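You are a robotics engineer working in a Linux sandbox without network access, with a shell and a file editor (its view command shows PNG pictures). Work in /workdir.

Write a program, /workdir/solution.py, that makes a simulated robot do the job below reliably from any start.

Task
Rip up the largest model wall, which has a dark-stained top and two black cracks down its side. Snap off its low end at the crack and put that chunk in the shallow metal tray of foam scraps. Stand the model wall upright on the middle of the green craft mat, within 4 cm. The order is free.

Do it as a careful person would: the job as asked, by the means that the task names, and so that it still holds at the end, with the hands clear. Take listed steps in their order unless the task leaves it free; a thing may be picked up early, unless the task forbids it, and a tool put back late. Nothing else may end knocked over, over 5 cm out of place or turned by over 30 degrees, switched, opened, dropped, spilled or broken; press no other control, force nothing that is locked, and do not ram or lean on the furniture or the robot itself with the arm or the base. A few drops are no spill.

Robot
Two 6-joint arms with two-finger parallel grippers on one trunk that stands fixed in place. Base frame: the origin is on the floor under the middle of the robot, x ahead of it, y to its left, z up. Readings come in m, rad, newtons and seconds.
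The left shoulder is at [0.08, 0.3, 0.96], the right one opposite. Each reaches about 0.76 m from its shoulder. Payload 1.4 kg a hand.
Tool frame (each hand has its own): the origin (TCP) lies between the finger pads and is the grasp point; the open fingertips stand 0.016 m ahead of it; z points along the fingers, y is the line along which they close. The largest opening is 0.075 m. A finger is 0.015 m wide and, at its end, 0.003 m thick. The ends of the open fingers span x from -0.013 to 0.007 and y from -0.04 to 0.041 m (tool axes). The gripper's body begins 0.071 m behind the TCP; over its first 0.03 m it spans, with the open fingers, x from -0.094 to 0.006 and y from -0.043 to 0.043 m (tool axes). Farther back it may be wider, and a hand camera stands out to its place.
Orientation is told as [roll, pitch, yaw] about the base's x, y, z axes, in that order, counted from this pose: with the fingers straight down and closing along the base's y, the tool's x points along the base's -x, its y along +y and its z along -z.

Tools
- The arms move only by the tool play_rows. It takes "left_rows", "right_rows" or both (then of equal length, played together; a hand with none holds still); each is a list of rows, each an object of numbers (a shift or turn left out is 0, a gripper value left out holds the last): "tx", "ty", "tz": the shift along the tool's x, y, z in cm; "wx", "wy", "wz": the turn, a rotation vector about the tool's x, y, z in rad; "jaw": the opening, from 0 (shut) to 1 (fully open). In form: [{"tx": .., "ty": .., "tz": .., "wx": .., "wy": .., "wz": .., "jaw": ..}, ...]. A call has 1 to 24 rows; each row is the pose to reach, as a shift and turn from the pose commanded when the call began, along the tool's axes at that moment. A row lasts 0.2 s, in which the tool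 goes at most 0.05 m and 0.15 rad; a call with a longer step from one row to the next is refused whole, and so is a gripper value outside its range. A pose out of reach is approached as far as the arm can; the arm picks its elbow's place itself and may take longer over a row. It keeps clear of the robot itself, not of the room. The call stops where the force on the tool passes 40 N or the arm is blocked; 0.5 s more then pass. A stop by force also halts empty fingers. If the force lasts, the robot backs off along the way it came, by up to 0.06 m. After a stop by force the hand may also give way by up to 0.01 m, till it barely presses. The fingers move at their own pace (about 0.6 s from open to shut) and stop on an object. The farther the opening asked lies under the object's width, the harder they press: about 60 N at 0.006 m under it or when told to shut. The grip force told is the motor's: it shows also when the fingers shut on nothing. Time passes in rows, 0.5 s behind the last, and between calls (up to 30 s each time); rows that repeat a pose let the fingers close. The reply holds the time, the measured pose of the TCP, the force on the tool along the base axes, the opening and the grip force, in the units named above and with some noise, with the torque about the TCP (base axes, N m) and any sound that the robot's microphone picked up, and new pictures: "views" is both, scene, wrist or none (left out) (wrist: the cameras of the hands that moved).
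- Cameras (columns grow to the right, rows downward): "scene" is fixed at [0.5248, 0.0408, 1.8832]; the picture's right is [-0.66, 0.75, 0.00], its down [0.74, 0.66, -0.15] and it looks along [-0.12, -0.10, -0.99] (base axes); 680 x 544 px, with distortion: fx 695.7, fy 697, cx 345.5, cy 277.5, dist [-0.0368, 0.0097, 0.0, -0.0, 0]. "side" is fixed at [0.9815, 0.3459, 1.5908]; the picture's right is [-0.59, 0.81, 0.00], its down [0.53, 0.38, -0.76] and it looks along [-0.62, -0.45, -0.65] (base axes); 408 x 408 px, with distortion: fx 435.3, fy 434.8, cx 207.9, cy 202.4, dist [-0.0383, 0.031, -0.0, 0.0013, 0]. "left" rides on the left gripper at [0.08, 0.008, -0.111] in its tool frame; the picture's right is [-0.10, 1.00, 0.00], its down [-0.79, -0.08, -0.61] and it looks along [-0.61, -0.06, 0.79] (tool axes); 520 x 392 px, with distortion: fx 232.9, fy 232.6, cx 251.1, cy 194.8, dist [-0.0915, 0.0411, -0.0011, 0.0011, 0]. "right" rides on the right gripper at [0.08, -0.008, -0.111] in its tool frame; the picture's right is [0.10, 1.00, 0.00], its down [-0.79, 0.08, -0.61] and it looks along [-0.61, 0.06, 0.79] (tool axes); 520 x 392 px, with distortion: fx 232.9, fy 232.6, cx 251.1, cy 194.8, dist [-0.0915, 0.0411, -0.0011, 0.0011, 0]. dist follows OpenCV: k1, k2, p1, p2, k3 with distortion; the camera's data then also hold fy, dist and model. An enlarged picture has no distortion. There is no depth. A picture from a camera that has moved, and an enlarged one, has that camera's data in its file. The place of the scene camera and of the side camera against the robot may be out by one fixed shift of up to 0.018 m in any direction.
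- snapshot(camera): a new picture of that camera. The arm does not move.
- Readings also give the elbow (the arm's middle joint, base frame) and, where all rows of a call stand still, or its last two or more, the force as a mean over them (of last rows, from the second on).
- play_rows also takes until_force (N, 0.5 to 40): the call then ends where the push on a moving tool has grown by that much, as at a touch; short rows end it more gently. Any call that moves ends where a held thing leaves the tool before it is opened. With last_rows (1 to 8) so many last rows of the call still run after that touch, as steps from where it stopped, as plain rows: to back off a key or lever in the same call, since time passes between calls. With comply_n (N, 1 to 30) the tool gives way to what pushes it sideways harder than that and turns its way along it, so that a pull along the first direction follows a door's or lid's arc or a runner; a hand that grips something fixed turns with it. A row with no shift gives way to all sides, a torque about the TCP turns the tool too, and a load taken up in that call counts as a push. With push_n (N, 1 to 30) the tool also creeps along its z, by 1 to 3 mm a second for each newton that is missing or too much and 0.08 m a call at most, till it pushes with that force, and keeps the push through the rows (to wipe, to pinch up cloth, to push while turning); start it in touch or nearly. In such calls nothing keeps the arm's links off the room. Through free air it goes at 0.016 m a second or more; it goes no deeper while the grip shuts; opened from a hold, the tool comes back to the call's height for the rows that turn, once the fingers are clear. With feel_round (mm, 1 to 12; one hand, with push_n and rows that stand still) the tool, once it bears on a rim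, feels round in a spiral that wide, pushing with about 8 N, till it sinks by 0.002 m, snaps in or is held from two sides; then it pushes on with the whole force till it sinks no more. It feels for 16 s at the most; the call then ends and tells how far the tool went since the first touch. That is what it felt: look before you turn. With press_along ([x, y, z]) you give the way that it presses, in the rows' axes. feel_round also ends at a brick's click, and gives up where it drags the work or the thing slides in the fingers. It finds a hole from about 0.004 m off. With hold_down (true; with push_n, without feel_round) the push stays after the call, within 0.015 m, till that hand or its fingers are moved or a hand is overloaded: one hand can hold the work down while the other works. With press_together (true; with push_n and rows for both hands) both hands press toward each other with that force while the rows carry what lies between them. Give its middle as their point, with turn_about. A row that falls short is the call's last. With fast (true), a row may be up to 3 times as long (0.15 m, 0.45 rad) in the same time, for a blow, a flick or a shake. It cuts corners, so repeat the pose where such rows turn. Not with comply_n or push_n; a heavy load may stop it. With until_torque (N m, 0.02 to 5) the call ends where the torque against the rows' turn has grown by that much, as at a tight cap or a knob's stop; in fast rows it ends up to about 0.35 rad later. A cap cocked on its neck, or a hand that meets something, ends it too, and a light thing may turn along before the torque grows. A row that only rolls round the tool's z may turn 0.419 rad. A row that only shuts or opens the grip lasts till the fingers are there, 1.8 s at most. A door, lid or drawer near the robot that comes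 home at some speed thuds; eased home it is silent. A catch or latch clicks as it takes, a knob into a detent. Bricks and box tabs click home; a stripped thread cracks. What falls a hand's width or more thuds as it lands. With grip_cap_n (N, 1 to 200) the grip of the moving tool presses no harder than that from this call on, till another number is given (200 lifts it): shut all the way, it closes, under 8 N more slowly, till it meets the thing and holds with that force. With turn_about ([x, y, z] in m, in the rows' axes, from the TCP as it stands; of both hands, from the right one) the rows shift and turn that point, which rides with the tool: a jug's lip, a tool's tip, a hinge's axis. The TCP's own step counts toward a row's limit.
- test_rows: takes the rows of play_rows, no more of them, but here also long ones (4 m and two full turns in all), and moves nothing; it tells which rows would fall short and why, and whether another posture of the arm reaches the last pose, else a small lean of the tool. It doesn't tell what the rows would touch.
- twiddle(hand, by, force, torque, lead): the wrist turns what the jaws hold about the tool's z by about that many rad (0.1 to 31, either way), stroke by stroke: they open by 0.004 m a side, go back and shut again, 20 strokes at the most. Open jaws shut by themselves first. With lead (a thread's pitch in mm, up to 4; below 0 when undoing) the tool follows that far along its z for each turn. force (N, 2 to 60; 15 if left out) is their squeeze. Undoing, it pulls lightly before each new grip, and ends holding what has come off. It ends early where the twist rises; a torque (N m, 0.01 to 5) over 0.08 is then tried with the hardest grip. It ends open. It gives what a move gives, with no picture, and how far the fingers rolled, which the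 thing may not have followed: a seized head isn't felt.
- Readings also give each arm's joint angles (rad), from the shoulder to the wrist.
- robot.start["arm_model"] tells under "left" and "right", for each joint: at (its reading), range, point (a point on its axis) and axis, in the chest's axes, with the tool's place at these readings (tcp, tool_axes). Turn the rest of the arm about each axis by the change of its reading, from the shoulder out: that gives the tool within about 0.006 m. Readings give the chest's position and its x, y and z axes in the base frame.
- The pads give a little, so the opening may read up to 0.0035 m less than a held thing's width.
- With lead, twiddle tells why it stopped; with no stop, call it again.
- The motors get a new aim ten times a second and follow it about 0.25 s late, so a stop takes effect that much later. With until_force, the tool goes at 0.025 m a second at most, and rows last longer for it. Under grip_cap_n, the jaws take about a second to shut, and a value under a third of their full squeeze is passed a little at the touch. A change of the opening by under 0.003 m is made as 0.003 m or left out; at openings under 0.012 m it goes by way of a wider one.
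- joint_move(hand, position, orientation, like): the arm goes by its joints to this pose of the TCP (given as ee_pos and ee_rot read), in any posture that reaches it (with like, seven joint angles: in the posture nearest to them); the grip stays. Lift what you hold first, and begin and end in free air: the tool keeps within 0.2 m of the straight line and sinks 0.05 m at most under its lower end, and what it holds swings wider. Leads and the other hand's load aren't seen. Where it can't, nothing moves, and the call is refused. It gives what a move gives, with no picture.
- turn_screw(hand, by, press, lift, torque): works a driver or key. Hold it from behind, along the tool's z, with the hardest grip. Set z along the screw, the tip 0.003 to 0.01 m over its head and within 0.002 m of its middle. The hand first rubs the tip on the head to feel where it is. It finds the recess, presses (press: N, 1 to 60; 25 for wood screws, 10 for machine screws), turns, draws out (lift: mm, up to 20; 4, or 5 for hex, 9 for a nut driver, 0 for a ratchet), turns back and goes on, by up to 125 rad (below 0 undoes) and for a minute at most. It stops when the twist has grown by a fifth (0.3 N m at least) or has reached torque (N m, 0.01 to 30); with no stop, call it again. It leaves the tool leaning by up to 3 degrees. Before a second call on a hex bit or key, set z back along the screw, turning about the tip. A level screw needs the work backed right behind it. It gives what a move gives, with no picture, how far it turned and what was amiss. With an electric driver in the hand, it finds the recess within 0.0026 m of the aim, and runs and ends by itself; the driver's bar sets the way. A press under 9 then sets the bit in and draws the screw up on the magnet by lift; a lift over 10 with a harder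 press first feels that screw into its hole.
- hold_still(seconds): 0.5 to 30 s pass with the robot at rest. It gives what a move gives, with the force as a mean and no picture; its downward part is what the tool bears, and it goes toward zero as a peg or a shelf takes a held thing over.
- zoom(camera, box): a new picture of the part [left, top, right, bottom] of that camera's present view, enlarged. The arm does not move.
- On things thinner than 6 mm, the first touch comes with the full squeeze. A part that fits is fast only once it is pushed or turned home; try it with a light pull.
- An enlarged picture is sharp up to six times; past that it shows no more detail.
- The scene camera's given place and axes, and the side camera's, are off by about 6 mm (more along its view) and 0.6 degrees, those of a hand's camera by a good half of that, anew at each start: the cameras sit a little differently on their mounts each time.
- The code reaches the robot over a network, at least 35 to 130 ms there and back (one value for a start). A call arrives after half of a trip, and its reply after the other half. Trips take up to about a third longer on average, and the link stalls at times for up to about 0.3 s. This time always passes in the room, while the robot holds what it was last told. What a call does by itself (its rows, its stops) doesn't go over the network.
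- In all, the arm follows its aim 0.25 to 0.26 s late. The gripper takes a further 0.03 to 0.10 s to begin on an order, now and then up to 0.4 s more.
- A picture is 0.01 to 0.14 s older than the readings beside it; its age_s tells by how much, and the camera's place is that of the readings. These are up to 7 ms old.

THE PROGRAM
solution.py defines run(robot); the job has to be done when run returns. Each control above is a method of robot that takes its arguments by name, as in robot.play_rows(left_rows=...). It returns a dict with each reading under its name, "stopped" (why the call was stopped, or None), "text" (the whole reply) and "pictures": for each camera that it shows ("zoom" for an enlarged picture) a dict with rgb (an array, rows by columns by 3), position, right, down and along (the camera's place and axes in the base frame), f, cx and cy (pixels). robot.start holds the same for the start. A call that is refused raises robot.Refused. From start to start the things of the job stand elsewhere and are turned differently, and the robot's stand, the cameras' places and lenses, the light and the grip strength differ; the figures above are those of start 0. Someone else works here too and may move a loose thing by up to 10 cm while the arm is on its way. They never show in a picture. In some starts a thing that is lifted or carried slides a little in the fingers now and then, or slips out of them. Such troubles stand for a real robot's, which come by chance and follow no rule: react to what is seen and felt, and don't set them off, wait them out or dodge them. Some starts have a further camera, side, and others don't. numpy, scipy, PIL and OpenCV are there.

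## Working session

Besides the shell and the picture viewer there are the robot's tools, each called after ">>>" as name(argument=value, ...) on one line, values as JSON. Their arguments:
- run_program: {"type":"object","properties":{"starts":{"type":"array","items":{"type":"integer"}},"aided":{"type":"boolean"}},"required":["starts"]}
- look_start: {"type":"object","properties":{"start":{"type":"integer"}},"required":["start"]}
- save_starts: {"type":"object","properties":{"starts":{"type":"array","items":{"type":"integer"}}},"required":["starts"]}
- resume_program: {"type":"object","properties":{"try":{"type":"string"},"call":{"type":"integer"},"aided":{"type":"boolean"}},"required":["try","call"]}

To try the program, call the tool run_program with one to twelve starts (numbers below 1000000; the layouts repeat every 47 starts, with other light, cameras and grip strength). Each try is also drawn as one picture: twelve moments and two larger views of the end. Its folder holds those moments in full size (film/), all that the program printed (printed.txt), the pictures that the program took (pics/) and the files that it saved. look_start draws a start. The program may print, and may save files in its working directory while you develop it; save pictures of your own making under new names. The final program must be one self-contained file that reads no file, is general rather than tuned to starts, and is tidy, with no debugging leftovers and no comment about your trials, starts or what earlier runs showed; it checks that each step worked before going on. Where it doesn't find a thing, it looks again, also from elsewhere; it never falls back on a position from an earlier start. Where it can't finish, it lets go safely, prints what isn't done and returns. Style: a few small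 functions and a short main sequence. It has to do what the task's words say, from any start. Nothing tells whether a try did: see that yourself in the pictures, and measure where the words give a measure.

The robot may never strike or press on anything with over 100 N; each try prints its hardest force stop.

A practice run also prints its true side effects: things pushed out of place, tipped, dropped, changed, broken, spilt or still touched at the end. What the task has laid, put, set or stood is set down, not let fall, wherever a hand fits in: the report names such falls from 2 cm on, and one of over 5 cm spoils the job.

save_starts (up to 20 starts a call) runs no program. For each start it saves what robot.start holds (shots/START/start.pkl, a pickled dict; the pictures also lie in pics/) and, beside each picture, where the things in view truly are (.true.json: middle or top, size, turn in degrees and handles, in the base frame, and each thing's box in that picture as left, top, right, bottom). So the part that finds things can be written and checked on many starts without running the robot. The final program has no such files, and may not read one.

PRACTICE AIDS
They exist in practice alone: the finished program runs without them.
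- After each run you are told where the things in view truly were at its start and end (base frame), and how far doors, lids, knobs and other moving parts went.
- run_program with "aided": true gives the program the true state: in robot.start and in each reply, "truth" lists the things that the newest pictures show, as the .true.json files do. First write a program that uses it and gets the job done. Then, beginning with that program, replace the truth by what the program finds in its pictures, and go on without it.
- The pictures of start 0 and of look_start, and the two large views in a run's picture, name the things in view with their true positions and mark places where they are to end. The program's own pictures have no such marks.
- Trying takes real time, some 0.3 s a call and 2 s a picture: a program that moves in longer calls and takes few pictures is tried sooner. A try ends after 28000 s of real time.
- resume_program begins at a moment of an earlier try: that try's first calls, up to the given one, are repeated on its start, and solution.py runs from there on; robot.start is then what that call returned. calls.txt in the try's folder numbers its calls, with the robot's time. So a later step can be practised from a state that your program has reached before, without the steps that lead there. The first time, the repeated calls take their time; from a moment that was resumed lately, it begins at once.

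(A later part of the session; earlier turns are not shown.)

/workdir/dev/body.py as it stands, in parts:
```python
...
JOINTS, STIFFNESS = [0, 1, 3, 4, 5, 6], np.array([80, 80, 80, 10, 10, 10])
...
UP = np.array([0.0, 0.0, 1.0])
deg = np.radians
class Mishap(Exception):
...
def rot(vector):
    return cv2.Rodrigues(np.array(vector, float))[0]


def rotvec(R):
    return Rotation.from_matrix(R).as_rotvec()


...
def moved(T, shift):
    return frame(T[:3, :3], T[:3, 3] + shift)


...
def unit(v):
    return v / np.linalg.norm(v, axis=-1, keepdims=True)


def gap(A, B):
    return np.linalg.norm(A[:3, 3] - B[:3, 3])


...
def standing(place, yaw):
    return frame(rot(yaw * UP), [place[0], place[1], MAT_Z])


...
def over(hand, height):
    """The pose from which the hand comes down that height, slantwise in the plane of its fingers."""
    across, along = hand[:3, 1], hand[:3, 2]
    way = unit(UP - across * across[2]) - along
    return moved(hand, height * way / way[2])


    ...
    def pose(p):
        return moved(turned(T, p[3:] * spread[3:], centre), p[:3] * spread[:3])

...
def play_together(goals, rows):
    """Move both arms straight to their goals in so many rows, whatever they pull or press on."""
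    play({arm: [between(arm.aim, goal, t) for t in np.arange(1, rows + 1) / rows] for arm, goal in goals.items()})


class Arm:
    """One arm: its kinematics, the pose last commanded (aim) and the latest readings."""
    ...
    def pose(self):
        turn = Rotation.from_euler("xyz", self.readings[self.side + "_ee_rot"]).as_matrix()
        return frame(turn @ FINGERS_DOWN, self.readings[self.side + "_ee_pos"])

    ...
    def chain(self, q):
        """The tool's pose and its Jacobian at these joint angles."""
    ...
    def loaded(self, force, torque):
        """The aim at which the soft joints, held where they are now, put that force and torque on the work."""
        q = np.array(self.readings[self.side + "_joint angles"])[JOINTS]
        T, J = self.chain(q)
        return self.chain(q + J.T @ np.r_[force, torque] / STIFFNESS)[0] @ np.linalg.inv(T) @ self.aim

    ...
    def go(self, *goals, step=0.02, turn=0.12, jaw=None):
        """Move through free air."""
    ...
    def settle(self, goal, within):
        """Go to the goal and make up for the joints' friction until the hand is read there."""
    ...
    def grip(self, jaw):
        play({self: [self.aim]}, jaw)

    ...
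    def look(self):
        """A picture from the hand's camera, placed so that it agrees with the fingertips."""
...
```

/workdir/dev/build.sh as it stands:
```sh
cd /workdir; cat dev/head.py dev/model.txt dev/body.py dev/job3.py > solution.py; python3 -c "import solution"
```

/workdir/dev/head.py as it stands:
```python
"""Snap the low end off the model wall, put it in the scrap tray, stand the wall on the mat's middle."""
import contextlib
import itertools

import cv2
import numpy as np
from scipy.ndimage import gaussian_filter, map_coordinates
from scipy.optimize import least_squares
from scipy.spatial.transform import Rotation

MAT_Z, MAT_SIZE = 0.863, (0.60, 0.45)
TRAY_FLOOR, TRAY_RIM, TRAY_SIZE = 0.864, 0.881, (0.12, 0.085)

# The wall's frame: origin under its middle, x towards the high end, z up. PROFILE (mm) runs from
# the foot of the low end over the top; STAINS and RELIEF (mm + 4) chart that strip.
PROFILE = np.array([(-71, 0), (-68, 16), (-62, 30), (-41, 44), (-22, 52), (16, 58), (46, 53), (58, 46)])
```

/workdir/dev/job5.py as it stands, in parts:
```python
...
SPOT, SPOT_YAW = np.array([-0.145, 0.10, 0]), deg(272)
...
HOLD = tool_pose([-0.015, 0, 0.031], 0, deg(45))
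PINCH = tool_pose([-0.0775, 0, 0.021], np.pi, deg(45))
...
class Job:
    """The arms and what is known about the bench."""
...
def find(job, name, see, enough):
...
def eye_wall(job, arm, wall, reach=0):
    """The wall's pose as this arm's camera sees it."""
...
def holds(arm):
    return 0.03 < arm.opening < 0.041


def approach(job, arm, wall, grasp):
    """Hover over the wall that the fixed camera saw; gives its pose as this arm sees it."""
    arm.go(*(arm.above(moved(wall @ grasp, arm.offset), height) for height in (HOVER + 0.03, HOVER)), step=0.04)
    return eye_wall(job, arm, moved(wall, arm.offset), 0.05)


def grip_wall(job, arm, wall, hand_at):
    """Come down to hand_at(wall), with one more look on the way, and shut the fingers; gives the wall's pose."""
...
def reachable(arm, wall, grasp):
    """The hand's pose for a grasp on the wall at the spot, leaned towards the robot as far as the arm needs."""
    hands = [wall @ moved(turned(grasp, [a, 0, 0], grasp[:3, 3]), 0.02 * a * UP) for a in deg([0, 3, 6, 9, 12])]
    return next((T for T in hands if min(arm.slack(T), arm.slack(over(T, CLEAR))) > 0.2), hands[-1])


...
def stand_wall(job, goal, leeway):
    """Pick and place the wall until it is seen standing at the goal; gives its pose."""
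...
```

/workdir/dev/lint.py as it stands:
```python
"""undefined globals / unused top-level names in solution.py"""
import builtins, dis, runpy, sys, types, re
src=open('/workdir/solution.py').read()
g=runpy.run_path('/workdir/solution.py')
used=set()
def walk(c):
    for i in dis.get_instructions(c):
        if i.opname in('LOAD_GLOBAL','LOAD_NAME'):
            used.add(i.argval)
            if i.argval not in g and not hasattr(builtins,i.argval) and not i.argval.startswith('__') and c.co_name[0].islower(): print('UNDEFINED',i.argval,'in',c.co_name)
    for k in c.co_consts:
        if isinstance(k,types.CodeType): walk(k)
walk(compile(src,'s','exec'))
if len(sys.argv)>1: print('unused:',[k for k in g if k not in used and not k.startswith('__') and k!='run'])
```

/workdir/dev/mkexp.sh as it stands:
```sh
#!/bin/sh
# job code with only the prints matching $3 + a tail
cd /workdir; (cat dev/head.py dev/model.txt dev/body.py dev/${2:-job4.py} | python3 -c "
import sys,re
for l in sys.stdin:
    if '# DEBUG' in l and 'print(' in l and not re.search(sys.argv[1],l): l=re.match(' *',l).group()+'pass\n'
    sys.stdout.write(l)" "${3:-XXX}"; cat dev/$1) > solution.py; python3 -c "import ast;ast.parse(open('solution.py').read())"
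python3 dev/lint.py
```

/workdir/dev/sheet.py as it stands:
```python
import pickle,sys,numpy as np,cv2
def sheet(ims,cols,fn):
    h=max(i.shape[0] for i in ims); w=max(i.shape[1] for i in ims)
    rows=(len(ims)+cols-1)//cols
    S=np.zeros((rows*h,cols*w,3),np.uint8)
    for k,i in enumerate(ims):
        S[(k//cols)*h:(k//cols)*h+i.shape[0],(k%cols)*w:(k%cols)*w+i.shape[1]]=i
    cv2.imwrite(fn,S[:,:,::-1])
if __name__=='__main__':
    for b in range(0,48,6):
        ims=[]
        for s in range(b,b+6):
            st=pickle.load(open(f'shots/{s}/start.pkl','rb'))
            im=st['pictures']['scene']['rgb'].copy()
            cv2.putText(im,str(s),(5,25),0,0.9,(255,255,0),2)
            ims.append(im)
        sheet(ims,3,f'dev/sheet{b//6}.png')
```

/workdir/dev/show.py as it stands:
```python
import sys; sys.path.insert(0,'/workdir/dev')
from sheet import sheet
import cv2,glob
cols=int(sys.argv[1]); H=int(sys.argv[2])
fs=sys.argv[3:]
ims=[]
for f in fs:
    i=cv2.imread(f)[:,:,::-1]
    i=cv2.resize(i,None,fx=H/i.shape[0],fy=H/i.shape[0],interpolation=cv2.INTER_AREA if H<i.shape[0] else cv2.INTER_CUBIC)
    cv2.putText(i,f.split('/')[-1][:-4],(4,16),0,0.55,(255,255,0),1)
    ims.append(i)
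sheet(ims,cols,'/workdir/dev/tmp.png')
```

```bash
cd /workdir && cat > dev/x_base.py <<'EOF'


def setup(robot):
    r = dict(robot.start, snapped=False)
    r['pictures'] = {'left': None, 'right': None}
    return r, Arm(robot, 'right', r), Arm(robot, 'left', r)


def truth(robot):
    for cam in ('left', 'right', 'scene'):
        t = {t['name']: t for t in robot.snapshot(camera=cam)['truth']}
        a, b = t.get('model wall'), t.get('cracked wall end')
        if a and b:
            return a, b
    return None, None


def state(robot, r, left, right):
    a, b = truth(robot)
    s = ''
    if a:
        d = rot(-deg(a['yaw']) * UP) @ (np.array(b['centre']) - a['centre']) * 1e3
        s = f"d {d.round(1)} yaw {b['yaw'] - a['yaw']:.0f} tilt {a['tilt']} {b['tilt']} foot {a['foot_top_z'][0]:.3f} {b['foot_top_z'][0]:.3f}"
    lag = [(int(1e3 * gap(x.aim, x.pose)), int(np.degrees(np.linalg.norm(rotvec(x.aim[:3, :3] @ x.pose[:3, :3].T))))) for x in (left, right)]
    return f"{np.round(r['left_force']).astype(int)} {np.round(r['right_force']).astype(int)} lag {lag} span {1e3 * gap(left.pose, right.pose):.0f} w {1e3 * left.opening:.1f} {s}"
EOF
cat > dev/x1.py <<'EOF'


def run(robot):
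    r, right, left = setup(robot)
    a, b = truth(robot)
    print(a, b)
    outward = unit((left.pose - right.pose)[:3, 3] * [1, 1, 0])
    nose_down = np.cross(UP, outward)
    H, TL, FR, TR = -0.05, 0.008, 1.3, 0.025
    fs = list(range(9, 36, 3))
    loads = [{left: left.loaded(f * (UP + H * outward), TL * f * nose_down),
              right: right.loaded(-f * (FR * UP + H * outward), TR * f * nose_down)} for f in fs]
    home = {left: left.aim, right: right.aim}
    print(state(robot, r, left, right))
    for f, load in zip(fs, loads):
        try:
            play_together(load, 3)
        except Mishap as e:
            print(e); break
        print(f, state(robot, r, left, right))
        if r['snapped']: break
    robot.hold_still(seconds=1)
    print('after', state(robot, r, left, right))
EOF
cat dev/head.py dev/model.txt dev/body.py dev/x_base.py dev/x1.py > solution.py; python3 dev/lint.py; sed -i 's/job3.py/job5.py/' dev/build.sh
```

```text
UNDEFINED CLEAR in park
```

>>> resume_program(try="054_start7", call=57, aided=true)

```text
start 7: the program ran to its end; ended at 83 s after 19 calls; force stops 0; side effects: wall is still touched; wall/end is still touched; picture: runs/055_start7/film.png
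truly, at the start (base frame, m): cracked wall end middle [0.607, -0.113, 0.88], turned -168.0 degrees; scrap tray middle [0.585, 0.242, 0.871], turned 6.0 degrees; model wall middle [0.544, -0.125, 0.895], turned -168.0 degrees; middle of the craft mat top [0.662, -0.154, 0.863], turned 90.0 degrees; dryer heat switch middle [0.581, -0.324, 0.902], slid to 0.01 (shut 0.0, open 0.02); red paint brush middle [0.459, -0.132, 0.867], turned 91.0 degrees; black paint bottle middle [0.5, 0.35, 0.909], turned 65.0 degrees; lid middle [0.5, 0.35, 0.953], turned 65.0 degrees; white paint bottle middle [0.508, 0.408, 0.909], turned 77.0 degrees; lid middle [0.508, 0.408, 0.953], turned 77.0 degrees; foam offcut middle [0.549, 0.248, 0.869], turned -84.0 degrees; grey paint bottle middle [0.5, 0.466, 0.909], turned 89.0 degrees; hair dryer middle [0.637, -0.369, 0.9], turned 6.0 degrees; lid middle [0.5, 0.466, 0.953], turned 89.0 degrees; foam offcut middle [0.557, 0.219, 0.869], turned -84.0 degrees; umber paint bottle middle [0.508, 0.524, 0.909], turned 101.0 degrees
truly, at the end (base frame, m): cracked wall end middle [0.506, 0.021, 0.884], turned -89.0 degrees; scrap tray middle [0.585, 0.242, 0.871], turned 6.0 degrees; model wall middle [0.506, -0.044, 0.897], turned -89.0 degrees; middle of the craft mat top [0.662, -0.154, 0.863], turned 90.0 degrees; long palette middle [0.543, 0.084, 0.864], turned 90.0 degrees; square palette middle [0.598, 0.012, 0.864], turned 90.0 degrees; red paint brush middle [0.459, -0.132, 0.867], turned 91.0 degrees; foam offcut middle [0.48, 0.132, 0.861], turned 140.0 degrees; rinse tin middle [0.678, 0.065, 0.901], turned 90.0 degrees; craft mat middle [0.662, -0.154, 0.861], turned 90.0 degrees; foam offcut middle [0.557, 0.219,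 0.869], turned -84.0 degrees; foam offcut middle [0.549, 0.248, 0.869], turned -84.0 degrees; foam offcut middle [0.626, 0.235, 0.869], turned -84.0 degrees; blue mop brush middle [0.786, -0.11, 0.868], turned 94.0 degrees; dryer heat switch middle [0.581, -0.324, 0.902], slid to 0.01 (shut 0.0, open 0.02); black paint bottle middle [0.5, 0.35, 0.909], turned 65.0 degrees
truly, parts that move: dryer heat switch slides from 0 (shut) to 20 (open) mm: 10 at the start, 10 to 10 on the way, 10 at the end
{'name': 'model wall', 'centre': [0.505, -0.046, 0.895], 'size': [0.122, 0.037, 0.064], 'yaw': -90.0, 'tilt': 0, 'foot_top_z': [0.863, 0.927]} {'name': 'cracked wall end', 'centre': [0.505, 0.018, 0.88], 'size': [0.014, 0.037, 0.034], 'yaw': -90.0, 'tilt': 0, 'foot_top_z': [0.863, 0.897]}
[-5  0  0] [3 1 2] lag [(0, 0), (0, 0)] span 55 w 36.4 d [-64.   0. -15.] yaw 0 tilt 0 0 foot 0.863 0.863
9 [-1  1 -6] [-3 -2 11] lag [(54, 9), (69, 12)] span 54 w 36.4 d [-64.   0. -15.] yaw 0 tilt 0 0 foot 0.863 0.863
12 [ -9   3 -12] [ 1  0 14] lag [(72, 12), (91, 17)] span 52 w 36.4 d [-64.   0. -15.] yaw 0 tilt 0 0 foot 0.863 0.863
15 [ -1   0 -12] [ 0  0 19] lag [(91, 16), (113, 21)] span 51 w 36.4 d [-64.   0. -15.] yaw 0 tilt 0 0 foot 0.863 0.863
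18 [ -3   0 -15] [ 3  1 22] lag [(110, 19), (132, 25)] span 51 w 36.4 d [-64.   0. -15.] yaw 0 tilt 0 0 foot 0.863 0.863
21 [  6   0 -17] [-1 -1 24] lag [(127, 22), (150, 29)] span 50 w 36.4 d [-64.   0. -15.] yaw 0 tilt 0 0 foot 0.863 0.863
24 [ -5   3 -21] [ 0  0 26] lag [(146, 25), (169, 33)] span 51 w 36.4 d [-64.   0. -14.] yaw 0 tilt 0 0 foot 0.863 0.863
27 [ -8   2 -25] [ 5  1 31] lag [(164, 28), (189, 37)] span 50 w 36.4 d [-64.   0. -15.] yaw 0 tilt 0 0 foot 0.863 0.864
   !! 81.6 ['left', 'right'] ['stopped in row 3 (right hand): the arm was blocked; the commanded pose is now the measured one']
the arm was stopped: stopped in row 3 (right hand): the arm was blocked; the commanded pose is now the measured one
after [-1  0 -3] [-3 -1  3] lag [(0, 0), (0, 0)] span 53 w 36.4 d [-65.    1.1 -13. ] yaw 0 tilt 2 2 foot 0.862 0.867
```

```bash
cd /workdir && cat > dev/x2.py <<'EOF'


def run(robot):
    r, right, left = setup(robot)
    outward = unit((left.pose - right.pose)[:3, 3] * [1, 1, 0])
    nose_down = np.cross(UP, outward)
    arm = (left.pose - right.pose)[:3, 3]
    H, TL, FR, TR = 0, 0.008, 1.3, 0.025
    def load(f, F=(0, 0, 0), M=(0, 0, 0), nose=0):
        F, M = np.array(F, float), np.array(M, float)
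        return {left: left.loaded(f * (UP + H * outward) + F, TL * f * nose_down + M - nose * nose_down),
                right: right.loaded(-f * (FR * UP + H * outward) - F - nose * 8 * UP, TR * f * nose_down - M - np.cross(arm, F) + 0.3 * nose * nose_down)}
    tests = [('base', load(9)), ('base', load(18))]
    tests += [(f'yaw {m}', load(18, M=m * UP)) for m in (0.5, 1.0, -0.5, -1.0)]
    tests += [(f'roll {m}', load(18, M=m * outward)) for m in (0.5, 1.0, 1.5, -0.5, -1.0, -1.5)]
    tests += [(f'nose {m}', load(18, nose=m)) for m in (0.3, 0.6, 0.9, 1.2)]
    for name, l in tests:
        try:
            play_together(l, 4)
        except Mishap as e:
            print(e); break
        print(name, np.round(r['left_moment'], 1), state(robot, r, left, right))
        if r['snapped']: break
    robot.hold_still(seconds=1)
    print('after', state(robot, r, left, right))
EOF
cat dev/head.py dev/model.txt dev/body.py dev/x_base.py dev/x2.py > solution.py
```

```text
(no output)
```

>>> resume_program(try="054_start7", call=57, aided=true)

```text
start 7: the program ran to its end; ended at 87 s after 22 calls; force stops 0; side effects: wall is still touched; wall/end is still touched; picture: runs/056_start7/film.png
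truly, at the start (base frame, m): cracked wall end middle [0.607, -0.113, 0.88], turned -168.0 degrees; scrap tray middle [0.585, 0.242, 0.871], turned 6.0 degrees; model wall middle [0.544, -0.125, 0.895], turned -168.0 degrees; middle of the craft mat top [0.662, -0.154, 0.863], turned 90.0 degrees; dryer heat switch middle [0.581, -0.324, 0.902], slid to 0.01 (shut 0.0, open 0.02); red paint brush middle [0.459, -0.132, 0.867], turned 91.0 degrees; black paint bottle middle [0.5, 0.35, 0.909], turned 65.0 degrees; lid middle [0.5, 0.35, 0.953], turned 65.0 degrees; white paint bottle middle [0.508, 0.408, 0.909], turned 77.0 degrees; lid middle [0.508, 0.408, 0.953], turned 77.0 degrees; foam offcut middle [0.549, 0.248, 0.869], turned -84.0 degrees; grey paint bottle middle [0.5, 0.466, 0.909], turned 89.0 degrees; hair dryer middle [0.637, -0.369, 0.9], turned 6.0 degrees; lid middle [0.5, 0.466, 0.953], turned 89.0 degrees; foam offcut middle [0.557, 0.219, 0.869], turned -84.0 degrees; umber paint bottle middle [0.508, 0.524, 0.909], turned 101.0 degrees
truly, at the end (base frame, m): cracked wall end middle [0.503, 0.017, 0.884], turned -90.0 degrees; scrap tray middle [0.585, 0.242, 0.871], turned 6.0 degrees; model wall middle [0.504, -0.048, 0.897], turned -89.0 degrees; middle of the craft mat top [0.662, -0.154, 0.863], turned 90.0 degrees; long palette middle [0.543, 0.084, 0.864], turned 90.0 degrees; square palette middle [0.598, 0.012, 0.864], turned 90.0 degrees; red paint brush middle [0.459, -0.132, 0.867], turned 91.0 degrees; foam offcut middle [0.48, 0.132, 0.861], turned 140.0 degrees; rinse tin middle [0.678, 0.065, 0.901], turned 90.0 degrees; craft mat middle [0.662, -0.154, 0.861], turned 90.0 degrees; foam offcut middle [0.557, 0.219,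 0.869], turned -84.0 degrees; foam offcut middle [0.549, 0.248, 0.869], turned -84.0 degrees; foam offcut middle [0.626, 0.235, 0.869], turned -84.0 degrees; blue mop brush middle [0.786, -0.11, 0.868], turned 94.0 degrees; dryer heat switch middle [0.581, -0.324, 0.902], slid to 0.01 (shut 0.0, open 0.02); black paint bottle middle [0.5, 0.35, 0.909], turned 65.0 degrees
truly, parts that move: dryer heat switch slides from 0 (shut) to 20 (open) mm: 10 at the start, 10 to 10 on the way, 10 at the end
base [ 0.1  0.1 -0. ] [ 5  0 -7] [-5 -1  9] lag [(52, 9), (70, 13)] span 54 w 36.4 d [-64.   0. -15.] yaw 0 tilt 0 0 foot 0.863 0.863
base [0.4 0.  0.2] [-10   2 -18] [-2  0 22] lag [(107, 18), (135, 26)] span 52 w 36.4 d [-64.   0. -15.] yaw 0 tilt 0 0 foot 0.863 0.863
yaw 0.5 [ 0.4 -0.  -0.2] [ -4   1 -16] [-2  0 22] lag [(104, 16), (136, 27)] span 56 w 36.4 d [-64.   0. -15.] yaw 0 tilt 0 0 foot 0.863 0.863
yaw 1.0 [ 0.4  0.  -0.7] [  5   0 -15] [-3  0 22] lag [(102, 15), (138, 28)] span 57 w 36.4 d [-64.   0. -15.] yaw 0 tilt 0 0 foot 0.863 0.863
yaw -0.5 [0.3 0.1 0.4] [ -1   0 -14] [-2  0 22] lag [(109, 20), (133, 24)] span 51 w 36.4 d [-64.   0. -14.] yaw 0 tilt 0 0 foot 0.863 0.864
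yaw -1.0 [ 0.4 -0.1  0.9] [  2   0 -14] [-2  0 22] lag [(111, 22), (131, 23)] span 50 w 36.4 d [-64.   0. -15.] yaw 0 tilt 0 0 foot 0.863 0.864
roll 0.5 [ 0.4 -0.4  0.1] [  6   0 -12] [ 2  1 23] lag [(96, 15), (125, 22)] span 53 w 36.4 d [-65.   0. -15.] yaw 0 tilt 0 1 foot 0.863 0.864
roll 1.0 [ 0.4 -0.9  0.1] [  8  -2 -12] [ 1  1 23] lag [(88, 13), (115, 20)] span 54 w 36.4 d [-65.  -1. -15.] yaw 0 tilt 1 1 foot 0.863 0.864
roll 1.5 [ 0.4 -1.2  0.1] [  4   1 -14] [-3  0 23] lag [(83, 12), (109, 18)] span 54 w 36.4 d [-64.    0.1 -15. ] yaw 0 tilt 1 1 foot 0.863 0.864
   !! 85.3 ['left', 'right'] ['heard: pop']
roll -0.5 [0.5 0.4 0.1] [ 14  -2 -11] [ 2  1 22] lag [(114, 23), (144, 29)] span 52 w 36.4 d [-64.    0.1 -13. ] yaw -1 tilt 2 1 foot 0.862 0.866
after [ 14  -2 -11] [ 2  1 22] lag [(114, 23), (144, 29)] span 52 w 36.4 d [-65.    0.1 -13. ] yaw -1 tilt 2 1 foot 0.862 0.866
```

```bash
cd /workdir && cat >> dev/x_base.py <<'EOF'


def loader(r, right, left):
    outward = unit((left.pose - right.pose)[:3, 3] * [1, 1, 0])
    nose_down = np.cross(UP, outward)
    arm = (left.pose - right.pose)[:3, 3]
    snap = dict(r)
    aims = {a: a.aim for a in (left, right)}
    def loaded(a, F, M):
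        q = np.array(snap[a.side + "_joint angles"])[JOINTS]
        T, J = a.chain(q)
        return a.chain(q + J.T @ np.r_[F, M] / STIFFNESS)[0] @ np.linalg.inv(T) @ aims[a]
    def load(f, pull=0, side=0, roll=0, yaw=0, nose=0, press=0):
        F = pull * outward + side * nose_down
        M = roll * outward + yaw * UP - 0.009 * pull * nose_down
        return {left: loaded(left, f * UP + F, 0.008 * f * nose_down + M - nose * nose_down),
                right: loaded(right, -(1.3 * f + press + 8 * nose) * UP - F, 0.025 * f * nose_down - M - np.cross(arm, F) + 0.3 * nose * nose_down)}
    return load


def tests(robot, r, right, left, load, specs, until_pop=True, rows=4):
    for spec in specs:
        try:
            play_together(load(**spec), rows)
        except Mishap as e:
            print(e); break
        print(spec, state(robot, r, left, right))
        if until_pop and r['snapped']: break
        if not until_pop and gap(left.pose, right.pose) > 0.09: break
EOF
cat > dev/x3.py <<'EOF'


def run(robot):
    r, right, left = setup(robot)
    load = loader(r, right, left)
    tests(robot, r, right, left, load, [dict(f=0, roll=m) for m in (1.5, -1.5)] + [dict(f=f, roll=m) for f in (9, 15, 21) for m in (1.0, -1.0, 1.5, -1.5)])
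    if r['snapped']:
        tests(robot, r, right, left, load, [dict(f=0, pull=p) for p in (0, 5, 10, 15, 20, 25)], False)
EOF
cat dev/head.py dev/model.txt dev/body.py dev/x_base.py dev/x3.py > solution.py
```

```text
(no output)
```

>>> resume_program(try="054_start7", call=57, aided=true)

```text
start 7: the program ran to its end; ended at 92 s after 28 calls; force stops 0; side effects: wall is still touched; wall/end is still touched; picture: runs/057_start7/film.png
truly, at the start (base frame, m): cracked wall end middle [0.607, -0.113, 0.88], turned -168.0 degrees; scrap tray middle [0.585, 0.242, 0.871], turned 6.0 degrees; model wall middle [0.544, -0.125, 0.895], turned -168.0 degrees; middle of the craft mat top [0.662, -0.154, 0.863], turned 90.0 degrees; dryer heat switch middle [0.581, -0.324, 0.902], slid to 0.01 (shut 0.0, open 0.02); red paint brush middle [0.459, -0.132, 0.867], turned 91.0 degrees; black paint bottle middle [0.5, 0.35, 0.909], turned 65.0 degrees; lid middle [0.5, 0.35, 0.953], turned 65.0 degrees; white paint bottle middle [0.508, 0.408, 0.909], turned 77.0 degrees; lid middle [0.508, 0.408, 0.953], turned 77.0 degrees; foam offcut middle [0.549, 0.248, 0.869], turned -84.0 degrees; grey paint bottle middle [0.5, 0.466, 0.909], turned 89.0 degrees; hair dryer middle [0.637, -0.369, 0.9], turned 6.0 degrees; lid middle [0.5, 0.466, 0.953], turned 89.0 degrees; foam offcut middle [0.557, 0.219, 0.869], turned -84.0 degrees; umber paint bottle middle [0.508, 0.524, 0.909], turned 101.0 degrees
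truly, at the end (base frame, m): cracked wall end middle [0.503, 0.016, 0.882], turned -91.0 degrees; scrap tray middle [0.585, 0.242, 0.871], turned 6.0 degrees; model wall middle [0.503, -0.048, 0.896], turned -90.0 degrees; middle of the craft mat top [0.662, -0.154, 0.863], turned 90.0 degrees; long palette middle [0.543, 0.084, 0.864], turned 90.0 degrees; red paint brush middle [0.459, -0.132, 0.867], turned 91.0 degrees; square palette middle [0.598, 0.012, 0.864], turned 90.0 degrees; foam offcut middle [0.48, 0.132, 0.861], turned 140.0 degrees; rinse tin middle [0.678, 0.065, 0.901], turned 90.0 degrees; craft mat middle [0.662, -0.154, 0.861], turned 90.0 degrees; foam offcut middle [0.557, 0.219, 0.869], turned -84.0 degrees; foam offcut middle [0.549, 0.248, 0.869], turned -84.0 degrees; foam offcut middle [0.626, 0.235, 0.869], turned -84.0 degrees; blue mop brush middle [0.786, -0.11, 0.868], turned 94.0 degrees; dryer heat switch middle [0.581, -0.324, 0.902], slid to 0.01 (shut 0.0, open 0.02); black paint bottle middle [0.5, 0.35, 0.909], turned 65.0 degrees
truly, parts that move: dryer heat switch slides from 0 (shut) to 20 (open) mm: 10 at the start, 10 to 10 on the way, 10 at the end
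{'f': 0, 'roll': 1.5} [ 8 -1  3] [8 2 4] lag [(41, 14), (46, 13)] span 58 w 36.4 d [-64.   0. -15.] yaw 0 tilt 0 0 foot 0.863 0.863
{'f': 0, 'roll': -1.5} [-6  1  2] [8 2 4] lag [(45, 14), (43, 12)] span 56 w 36.4 d [-64.   -0.1 -16. ] yaw 0 tilt 1 1 foot 0.863 0.863
{'f': 9, 'roll': 1.0} [ 8 -2 -4] [-1 -1 12] lag [(40, 7), (50, 7)] span 57 w 36.4 d [-65.   0. -15.] yaw 0 tilt 0 0 foot 0.863 0.863
{'f': 9, 'roll': -1.0} [ 8 -2 -5] [ 2  1 12] lag [(77, 18), (92, 20)] span 55 w 36.4 d [-64.   0. -15.] yaw 0 tilt 0 0 foot 0.863 0.863
{'f': 9, 'roll': 1.5} [11 -3 -5] [-4  0 13] lag [(40, 9), (44, 8)] span 57 w 36.4 d [-64.  -1. -15.] yaw 0 tilt 0 1 foot 0.863 0.863
{'f': 9, 'roll': -1.5} [ 8 -1 -5] [ 7  2 15] lag [(92, 22), (102, 23)] span 53 w 36.4 d [-64.    0.9 -15. ] yaw 0 tilt 1 1 foot 0.863 0.864
{'f': 15, 'roll': 1.0} [  7   0 -10] [ 2  0 21] lag [(71, 11), (95, 15)] span 55 w 36.4 d [-65.   0. -14.] yaw 0 tilt 1 1 foot 0.863 0.864
   !! 82.7 ['left', 'right'] ['heard: pop']
{'f': 15, 'roll': -1.0} [  2   0 -11] [ 2  1 21] lag [(111, 24), (131, 27)] span 54 w 36.4 d [-65.   -0.1 -14. ] yaw 0 tilt 1 1 foot 0.863 0.865
{'f': 0, 'pull': 0} [-1  2  2] [-2  0  2] lag [(2, 0), (4, 1)] span 57 w 36.4 d [-65.   1. -14.] yaw -1 tilt 1 1 foot 0.863 0.865
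{'f': 0, 'pull': 5} [-3 -4  2] [-10   1   0] lag [(24, 4), (23, 4)] span 63 w 36.4 d [-64.   0. -14.] yaw -1 tilt 1 1 foot 0.863 0.865
{'f': 0, 'pull': 10} [ 1 -8  1] [ 7 12  4] lag [(49, 9), (52, 10)] span 66 w 36.4 d [-64.   0. -14.] yaw -1 tilt 1 1 foot 0.863 0.864
{'f': 0, 'pull': 15} [ -1 -13   1] [ 1 13  4] lag [(73, 14), (79, 16)] span 71 w 36.4 d [-64.   0. -14.] yaw -1 tilt 1 1 foot 0.863 0.864
{'f': 0, 'pull': 20} [ -2 -16   1] [-1 18  5] lag [(98, 19), (107, 22)] span 74 w 36.4 d [-64.   0. -14.] yaw -1 tilt 1 1 foot 0.863 0.864
{'f': 0, 'pull': 25} [  1 -22   2] [ 0 21  3] lag [(123, 23), (135, 27)] span 78 w 36.4 d [-64.   0. -14.] yaw -1 tilt 1 1 foot 0.863 0.864
```

```bash
cd /workdir && tail -32 runs/057_start7/calls.txt | tr '\n' ';'; ls runs/057_start7/pics | tail -5; python3 dev/show.py 2 500 $(ls runs/057_start7/pics/*left*.png | tail -1) runs/057_start7/film/$(ls runs/057_start7/film | tail -1); ls runs/057_start7/film
```

```text
54 68.9 s play_rows;55 69.7 s play_rows;56 71.0 s play_rows;57 71.1 s snapshot;58 72.5 s play_rows;59 72.5 s snapshot;60 74.0 s play_rows;61 74.0 s snapshot;62 75.4 s play_rows;63 75.5 s snapshot;64 76.8 s play_rows;65 76.9 s snapshot;66 78.3 s play_rows;67 78.3 s snapshot;68 79.7 s play_rows;69 79.7 s snapshot;70 81.3 s play_rows;71 81.3 s snapshot;72 82.7 s play_rows;73 82.8 s snapshot;74 84.2 s play_rows;75 84.2 s snapshot;76 85.6 s play_rows;77 85.7 s snapshot;78 87.1 s play_rows;79 87.2 s snapshot;80 88.6 s play_rows;81 88.6 s snapshot;82 90.0 s play_rows;83 90.1 s snapshot;84 91.4 s play_rows;85 91.5 s snapshot;097_left.png
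099_left.json
099_left.png
101_left.json
101_left.png
00_71s.png
01_71s.png
02_77s.png
03_77s.png
04_77s.png
05_83s.png
06_83s.png
07_89s.png
08_89s.png
09_89s.png
10_92s.png
11_92s.png
```

View /workdir/dev/tmp.png

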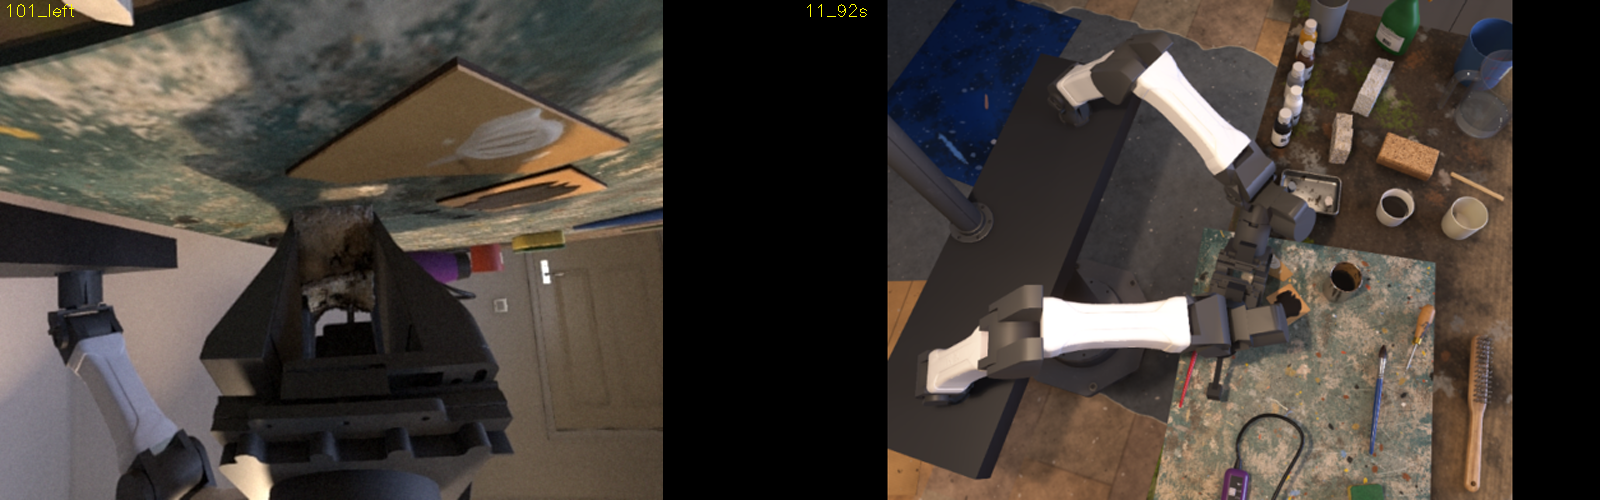

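```bash
cd /workdir && cat > dev/x4.py <<'EOF'


def run(robot):
    r, right, left = setup(robot)
    load = loader(r, right, left)
    tests(robot, r, right, left, load, [dict(f=f, roll=m) for f in (12, 18, 22) for m in (1.0, -1.0, 1.0, -1.0)] + [dict(f=0), dict(f=0, side=10, press=5), dict(f=0, side=-10, press=5)]
          + [dict(f=0, yaw=m, press=5) for m in (0.6, -0.6, 1.2, -1.2)] + [dict(f=0, pull=10, yaw=m, press=5) for m in (0.6, -0.6, 1.2, -1.2)], False)
EOF
cat dev/head.py dev/model.txt dev/body.py dev/x_base.py dev/x4.py > solution.py
```

```text
(no output)
```

>>> resume_program(try="057_start7", call=75, aided=true)

```text
start 7: the program crashed; ended at 102 s after 25 calls; force stops 0; side effects: wall is still touched; wall/end is still touched; picture: runs/058_start7/film.png
truly, at the start (base frame, m): cracked wall end middle [0.607, -0.113, 0.88], turned -168.0 degrees; scrap tray middle [0.585, 0.242, 0.871], turned 6.0 degrees; model wall middle [0.544, -0.125, 0.895], turned -168.0 degrees; middle of the craft mat top [0.662, -0.154, 0.863], turned 90.0 degrees; dryer heat switch middle [0.581, -0.324, 0.902], slid to 0.01 (shut 0.0, open 0.02); red paint brush middle [0.459, -0.132, 0.867], turned 91.0 degrees; black paint bottle middle [0.5, 0.35, 0.909], turned 65.0 degrees; lid middle [0.5, 0.35, 0.953], turned 65.0 degrees; white paint bottle middle [0.508, 0.408, 0.909], turned 77.0 degrees; lid middle [0.508, 0.408, 0.953], turned 77.0 degrees; foam offcut middle [0.549, 0.248, 0.869], turned -84.0 degrees; grey paint bottle middle [0.5, 0.466, 0.909], turned 89.0 degrees; hair dryer middle [0.637, -0.369, 0.9], turned 6.0 degrees; lid middle [0.5, 0.466, 0.953], turned 89.0 degrees; foam offcut middle [0.557, 0.219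, 0.869], turned -84.0 degrees; umber paint bottle middle [0.508, 0.524, 0.909], turned 101.0 degrees
truly, at the end (base frame, m): cracked wall end middle [0.503, 0.016, 0.89], turned -91.0 degrees; scrap tray middle [0.585, 0.242, 0.871], turned 6.0 degrees; model wall middle [0.502, -0.049, 0.897], turned -90.0 degrees; middle of the craft mat top [0.662, -0.154, 0.863], turned 90.0 degrees; long palette middle [0.543, 0.084, 0.864], turned 90.0 degrees; red paint brush middle [0.459, -0.132, 0.867], turned 91.0 degrees; square palette middle [0.598, 0.012, 0.864], turned 90.0 degrees; rinse tin middle [0.678, 0.065, 0.901], turned 90.0 degrees; craft mat middle [0.662, -0.154, 0.861], turned 90.0 degrees; foam offcut middle [0.557, 0.219, 0.869], turned -84.0 degrees; foam offcut middle [0.549, 0.248, 0.869], turned -84.0 degrees; foam offcut middle [0.626, 0.235, 0.869], turned -84.0 degrees; blue mop brush middle [0.786, -0.11, 0.868], turned 94.0 degrees; dryer heat switch middle [0.581, -0.324, 0.902], slid to 0.01 (shut 0.0, open 0.02); black paint bottle middle [0.5, 0.35, 0.909], turned 65.0 degrees; lid middle [0.5, 0.35, 0.953], turned 65.0 degrees
truly, parts that move: dryer heat switch slides from 0 (shut) to 20 (open) mm: 10 at the start, 10 to 10 on the way, 10 at the end
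2), (114, 19)] span 52 w 36.4 d [-64.    0.1 -11. ] yaw -1 tilt 1 1 foot 0.863 0.868
{'f': 18, 'roll': -1.0} [  7   0 -12] [-4  0 24] lag [(125, 26), (152, 32)] span 54 w 36.4 d [-64.   0. -10.] yaw -1 tilt 2 0 foot 0.863 0.869
{'f': 22, 'roll': 1.0} [ 15  -1 -15] [ 3  1 28] lag [(107, 16), (139, 24)] span 53 w 36.4 d [-65.    0.1  -9. ] yaw -1 tilt 2 1 foot 0.863 0.869
{'f': 22, 'roll': -1.0} [  8  -2 -14] [-2  0 26] lag [(147, 30), (175, 37)] span 55 w 36.4 d [-65.   1.  -8.] yaw -1 tilt 2 1 foot 0.862 0.871
{'f': 22, 'roll': 1.0} [ 10  -2 -15] [ 0  2 28] lag [(105, 16), (139, 24)] span 55 w 36.4 d [-65.    1.1  -8. ] yaw -1 tilt 2 1 foot 0.862 0.871
{'f': 22, 'roll': -1.0} [ -2   1 -17] [ 0  2 28] lag [(145, 30), (175, 37)] span 55 w 36.4 d [-65.   1.  -7.] yaw -1 tilt 3 1 foot 0.862 0.873
Traceback (most recent call last):
  File "solution.py", line 516, in run
    tests(robot, r, right, left, load, [dict(f=f, roll=m) for f in (12, 18, 22) for m in (1.0, -1.0, 1.0, -1.0)] + [dict(f=0), dict(f=0, side=10, press=5), dict(f=0, side=-10, press=5)]
    ~~~~~^^^^^^^^^^^^^^^^^^^^^^^^^^^^^^^^^^^^^^^^^^^^^^^^^^^^^^^^^^^^^^^^^^^^^^^^^^^^^^^^^^^^^^^^^^^^^^^^^^^^^^^^^^^^^^^^^^^^^^^^^^^^^^^^^^^^^^^^^^^^^^^^^^^^^^^^^^^^^^^^^^^^^^^^^^^^^^^^
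  File "solution.py", line 505, in tests
    play_together(load(**spec), rows)
    ~~~~~~~~~~~~~^^^^^^^^^^^^^^^^^^^^
  File "solution.py", line 339, in play_together
    play({arm: [between(arm.aim, goal, t) for t in np.arange(1, rows + 1) / rows] for arm, goal in goals.items()})
    ~~~~^^^^^^^^^^^^^^^^^^^^^^^^^^^^^^^^^^^^^^^^^^^^^^^^^^^^^^^^^^^^^^^^^^^^^^^^^^^^^^^^^^^^^^^^^^^^^^^^^^^^^^^^^^
  File "solution.py", line 328, in play
    reply = arm.robot.play_rows(**options)
Refused: row 1 steps farther than a row can; nothing moved
```

```bash
cd /workdir && grep -v "^ \|Trace" runs/058_start7/printed.txt | cut -c1-150 | head -14; tail -26 runs/058_start7/calls.txt | tr '\n' ';'
```

```text
{'f': 12, 'roll': 1.0} [-6  2 -9] [-5 -1 14] lag [(56, 8), (73, 11)] span 54 w 36.4 d [-64.  -1. -14.] yaw 0 tilt 1 1 foot 0.863 0.864
{'f': 12, 'roll': -1.0} [-2  1 -7] [ 3  0 17] lag [(94, 21), (113, 24)] span 54 w 36.4 d [-64.   0. -14.] yaw -1 tilt 1 1 foot 0.863 0.865
{'f': 12, 'roll': 1.0} [10 -1 -6] [ 1  1 17] lag [(55, 8), (73, 11)] span 54 w 36.4 d [-65.   0. -14.] yaw 0 tilt 1 1 foot 0.863 0.865
{'f': 12, 'roll': -1.0} [10 -2 -7] [ 3  1 17] lag [(93, 20), (112, 24)] span 53 w 36.4 d [-64.   1. -13.] yaw -1 tilt 1 0 foot 0.863 0.865
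{'f': 18, 'roll': 1.0} [  6  -2 -14] [-1  0 24] lag [(88, 13), (115, 19)] span 53 w 36.4 d [-65.    0.1 -13. ] yaw -1 tilt 1 1 foot 0.863 0.866
{'f': 18, 'roll': -1.0} [ 15  -3 -12] [ 3  2 24] lag [(126, 26), (152, 32)] span 52 w 36.4 d [-65.   0. -11.] yaw -1 tilt 1 0 foot 0.863 0.867
{'f': 18, 'roll': 1.0} [  8  -1 -12] [-1 -1 23] lag [(87, 12), (114, 19)] span 52 w 36.4 d [-64.    0.1 -11. ] yaw -1 tilt 1 1 foot 0.863 0.868
{'f': 18, 'roll': -1.0} [  7   0 -12] [-4  0 24] lag [(125, 26), (152, 32)] span 54 w 36.4 d [-64.   0. -10.] yaw -1 tilt 2 0 foot 0.863 0.869
{'f': 22, 'roll': 1.0} [ 15  -1 -15] [ 3  1 28] lag [(107, 16), (139, 24)] span 53 w 36.4 d [-65.    0.1  -9. ] yaw -1 tilt 2 1 foot 0.863 0.869
{'f': 22, 'roll': -1.0} [  8  -2 -14] [-2  0 26] lag [(147, 30), (175, 37)] span 55 w 36.4 d [-65.   1.  -8.] yaw -1 tilt 2 1 foot 0.862 0.871
{'f': 22, 'roll': 1.0} [ 10  -2 -15] [ 0  2 28] lag [(105, 16), (139, 24)] span 55 w 36.4 d [-65.    1.1  -8. ] yaw -1 tilt 2 1 foot 0.862 0.871
{'f': 22, 'roll': -1.0} [ -2   1 -17] [ 0  2 28] lag [(145, 30), (175, 37)] span 55 w 36.4 d [-65.   1.  -7.] yaw -1 tilt 3 1 foot 0.862 0.873
Refused: row 1 steps farther than a row can; nothing moved
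74 84.1 s play_rows;75 84.1 s snapshot;76 85.6 s play_rows;77 85.7 s snapshot;78 87.1 s play_rows;79 87.2 s snapshot;80 88.6 s play_rows;81 88.6 s snapshot;82 90.0 s play_rows;83 90.0 s snapshot;84 91.4 s play_rows;85 91.5 s snapshot;86 92.9 s play_rows;87 93.0 s snapshot;88 94.5 s play_rows;89 94.5 s snapshot;90 95.9 s play_rows;91 96.0 s snapshot;92 97.3 s play_rows;93 97.4 s snapshot;94 98.7 s play_rows;95 98.8 s snapshot;96 100.2 s play_rows;97 100.2 s snapshot;98 101.7 s play_rows;99 101.7 s snapshot;
```

```bash
cd /workdir && cat > dev/x5.py <<'EOF'


def run(robot):
    r, right, left = setup(robot)
    right.grip(0.9)
    right.go(over(right.aim, 0.05))
    print(state(robot, r, left, right))
    left.go(moved(left.aim, 0.02 * UP))
    print(state(robot, r, left, right))
EOF
cat dev/head.py dev/model.txt dev/body.py dev/x_base.py dev/x5.py > solution.py
```

```text
(no output)
```

>>> resume_program(try="057_start7", call=75, aided=true)

```text
start 7: the program ran to its end; ended at 87 s after 5 calls; force stops 0; side effects: wall is still touched; wall/end is still touched; picture: runs/059_start7/film.png
truly, at the start (base frame, m): cracked wall end middle [0.607, -0.113, 0.88], turned -168.0 degrees; scrap tray middle [0.585, 0.242, 0.871], turned 6.0 degrees; model wall middle [0.544, -0.125, 0.895], turned -168.0 degrees; middle of the craft mat top [0.662, -0.154, 0.863], turned 90.0 degrees; dryer heat switch middle [0.581, -0.324, 0.902], slid to 0.01 (shut 0.0, open 0.02); red paint brush middle [0.459, -0.132, 0.867], turned 91.0 degrees; black paint bottle middle [0.5, 0.35, 0.909], turned 65.0 degrees; lid middle [0.5, 0.35, 0.953], turned 65.0 degrees; white paint bottle middle [0.508, 0.408, 0.909], turned 77.0 degrees; lid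 middle [0.508, 0.408, 0.953], turned 77.0 degrees; foam offcut middle [0.549, 0.248, 0.869], turned -84.0 degrees; grey paint bottle middle [0.5, 0.466, 0.909], turned 89.0 degrees; hair dryer middle [0.637, -0.369, 0.9], turned 6.0 degrees; lid middle [0.5, 0.466, 0.953], turned 89.0 degrees; foam offcut middle [0.557, 0.219, 0.869], turned -84.0 degrees; umber paint bottle middle [0.508, 0.524, 0.909], turned 101.0 degrees
truly, at the end (base frame, m): cracked wall end middle [0.499, 0.018, 0.887], turned -91.0 degrees; scrap tray middle [0.585, 0.242, 0.871], turned 6.0 degrees; model wall middle [0.499, -0.046, 0.897], turned -91.0 degrees; middle of the craft mat top [0.662, -0.154, 0.863], turned 90.0 degrees; long palette middle [0.543, 0.084, 0.864], turned 90.0 degrees; red paint brush middle [0.459, -0.132, 0.867], turned 91.0 degrees; square palette middle [0.598, 0.012, 0.864], turned 90.0 degrees; rinse tin middle [0.678, 0.065, 0.901], turned 90.0 degrees; craft mat middle [0.662, -0.154, 0.861], turned 90.0 degrees; foam offcut middle [0.557, 0.219, 0.869], turned -84.0 degrees; foam offcut middle [0.549, 0.248, 0.869], turned -84.0 degrees; foam offcut middle [0.626, 0.235, 0.869], turned -84.0 degrees; dryer heat switch middle [0.581, -0.324, 0.902], slid to 0.01 (shut 0.0, open 0.02); blue mop brush middle [0.786, -0.11, 0.868], turned 94.0 degrees; black paint bottle middle [0.5, 0.35, 0.909], turned 65.0 degrees; lid middle [0.5, 0.35, 0.953], turned 65.0 degrees
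truly, parts that move: dryer heat switch slides from 0 (shut) to 20 (open) mm: 10 at the start, 10 to 10 on the way, 10 at the end
[4 0 2] [-3  0 -3] lag [(0, 0), (11, 0)] span 91 w 36.4 d [-65.   -1.1 -14. ] yaw 0 tilt 1 0 foot 0.863 0.864
[-3  0 -2] [-1  1 -2] lag [(14, 1), (11, 0)] span 88 w 36.4 d [-64.   -1.1 -10. ] yaw 0 tilt 2 2 foot 0.863 0.869
```

```bash
cd /workdir && cat > dev/x6.py <<'EOF'


def probe(job, wall, x):
    left = job.left
    pinch = moved(PINCH, [x / 1000 - PINCH[0, 3], 0, 0])
    for _ in range(3):
        left.settle(reachable(left, wall, pinch), 0.0008)
        wall = eye_wall(job, left, wall)
        if (np.abs((left.pose - reachable(left, wall, pinch))[:3, 3] @ wall[:3, :3]) < (0.0008, 0.003, 0.002)).all():
            break
    a = (np.linalg.inv(wall) @ left.pose)[:3, 3] * 1e3
    left.grip(0)
    b = (np.linalg.inv(wall) @ left.pose)[:3, 3] * 1e3
    print('probe', x, a.round(1), b.round(1), round(left.opening * 1e3, 1))
    return wall


def run(robot):
    job = Job(robot)
    job.mat = find(job, "mat", see_mat, 0.25)[:3, 3]
    for arm in job.arms:
        arm.look()
    wall = stand_wall(job, standing(job.mat + SPOT, SPOT_YAW), deg(12))
    left, right, r = job.left, job.right, job.readings
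    grip_wall(job, right, approach(job, right, wall, HOLD), lambda T: reachable(right, T, HOLD))
    far = moved(PINCH, [-0.01, 0, 0])
    seen = approach(job, left, wall, far)
    for height in (0.055, 0.03, 0.015):
        left.settle(over(reachable(left, seen, far), height), 0.003)
        seen = eye_wall(job, left, seen)
    left.grip(0.8)
    for x in np.arange(-88, -74, 1.5):
        seen = probe(job, seen, x)
        if holds(left): break
        left.grip(0.8)
    left.grip(0.8)
    seen = probe(job, seen, x + 2)
    load = loader(r, right, left)
    tests(robot, r, right, left, load, [dict(f=0, pull=p, press=3) for p in (6, 10, 14, 18, 0)] + [dict(f=f) for f in (6, 10, 14, 18, 22)])
    if r['snapped']:
        tests(robot, r, right, left, load, [dict(f=4, pull=p) for p in (5, 10)], False, 8)
EOF
cat dev/x_base.py dev/x6.py > dev/tail.py; sh dev/mkexp.sh tail.py job5.py "!!"
```

```text
(no output)
```

>>> run_program(starts=[7], aided=true)

```text
start 7: the program ran to its end; ended at 132 s after 110 calls; force stops 0; side effects: wall is still touched; wall/end is still touched; picture: runs/060_start7/film.png
truly, at the start (base frame, m): cracked wall end middle [0.607, -0.113, 0.88], turned -168.0 degrees; scrap tray middle [0.585, 0.242, 0.871], turned 6.0 degrees; model wall middle [0.544, -0.125, 0.895], turned -168.0 degrees; middle of the craft mat top [0.662, -0.154, 0.863], turned 90.0 degrees; dryer heat switch middle [0.581, -0.324, 0.902], slid to 0.01 (shut 0.0, open 0.02); red paint brush middle [0.459, -0.132, 0.867], turned 91.0 degrees; black paint bottle middle [0.5, 0.35, 0.909], turned 65.0 degrees; lid middle [0.5, 0.35, 0.953], turned 65.0 degrees; white paint bottle middle [0.508, 0.408, 0.909], turned 77.0 degrees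; lid middle [0.508, 0.408, 0.953], turned 77.0 degrees; foam offcut middle [0.549, 0.248, 0.869], turned -84.0 degrees; grey paint bottle middle [0.5, 0.466, 0.909], turned 89.0 degrees; hair dryer middle [0.637, -0.369, 0.9], turned 6.0 degrees; lid middle [0.5, 0.466, 0.953], turned 89.0 degrees; foam offcut middle [0.557, 0.219, 0.869], turned -84.0 degrees; umber paint bottle middle [0.508, 0.524, 0.909], turned 101.0 degrees
truly, at the end (base frame, m): cracked wall end middle [0.522, 0.021, 0.881], turned -87.0 degrees; scrap tray middle [0.585, 0.242, 0.871], turned 6.0 degrees; model wall middle [0.524, -0.043, 0.897], turned -88.0 degrees; middle of the craft mat top [0.662, -0.154, 0.863], turned 90.0 degrees; long palette middle [0.543, 0.084, 0.864], turned 90.0 degrees; square palette middle [0.598, 0.012, 0.864], turned 90.0 degrees; foam offcut middle [0.48, 0.132, 0.861], turned 140.0 degrees; red paint brush middle [0.459, -0.132, 0.867], turned 91.0 degrees; rinse tin middle [0.678, 0.065, 0.901], turned 90.0 degrees; craft mat middle [0.662, -0.154, 0.861], turned 90.0 degrees; foam offcut middle [0.557, 0.219, 0.869], turned -84.0 degrees; foam offcut middle [0.549, 0.248, 0.869], turned -84.0 degrees; foam offcut middle [0.626, 0.235, 0.869], turned -84.0 degrees; blue mop brush middle [0.786, -0.11, 0.868], turned 94.0 degrees; dryer heat switch middle [0.581, -0.324, 0.902], slid to 0.01 (shut 0.0, open 0.02); wash pot middle [0.75, 0.25, 0.883], turned 90.0 degrees
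truly, parts that move: dryer heat switch slides from 0 (shut) to 20 (open) mm: 10 at the start, 10 to 10 on the way, 10 at the end; dryer speed switch slides from 0 (shut) to 20 (open) mm: 0 at the start, 0 to 0 on the way, 0 at the end
   !! 66.4 ['right'] ['heard: pop']
   !! 69.7 ['right'] ['heard: snap']
probe -88.0 [-88.3  -2.5  19.5] [-88.8  -2.   19.6] 35.6
probe -86.0 [-82.8  -0.3  18.7] [-83.4  -0.5  18.6] 36.0
{'f': 0, 'pull': 6, 'press': 3} [ 3 -6  0] [-2  4  0] lag [(26, 5), (39, 8)] span 74 w 36.0 d [-64.    0.2 -15. ] yaw 1 tilt 1 1 foot 0.863 0.863
{'f': 4, 'pull': 5} [ 0 -4  1] [-2  3  2] lag [(23, 2), (46, 9)] span 71 w 36.0 d [-64.    1.2 -15. ] yaw 1 tilt 1 1 foot 0.863 0.863
{'f': 4, 'pull': 10} [-6 -9 -1] [3 8 4] lag [(38, 6), (73, 15)] span 76 w 36.0 d [-64.    0.2 -16. ] yaw 1 tilt 0 1 foot 0.865 0.864
```

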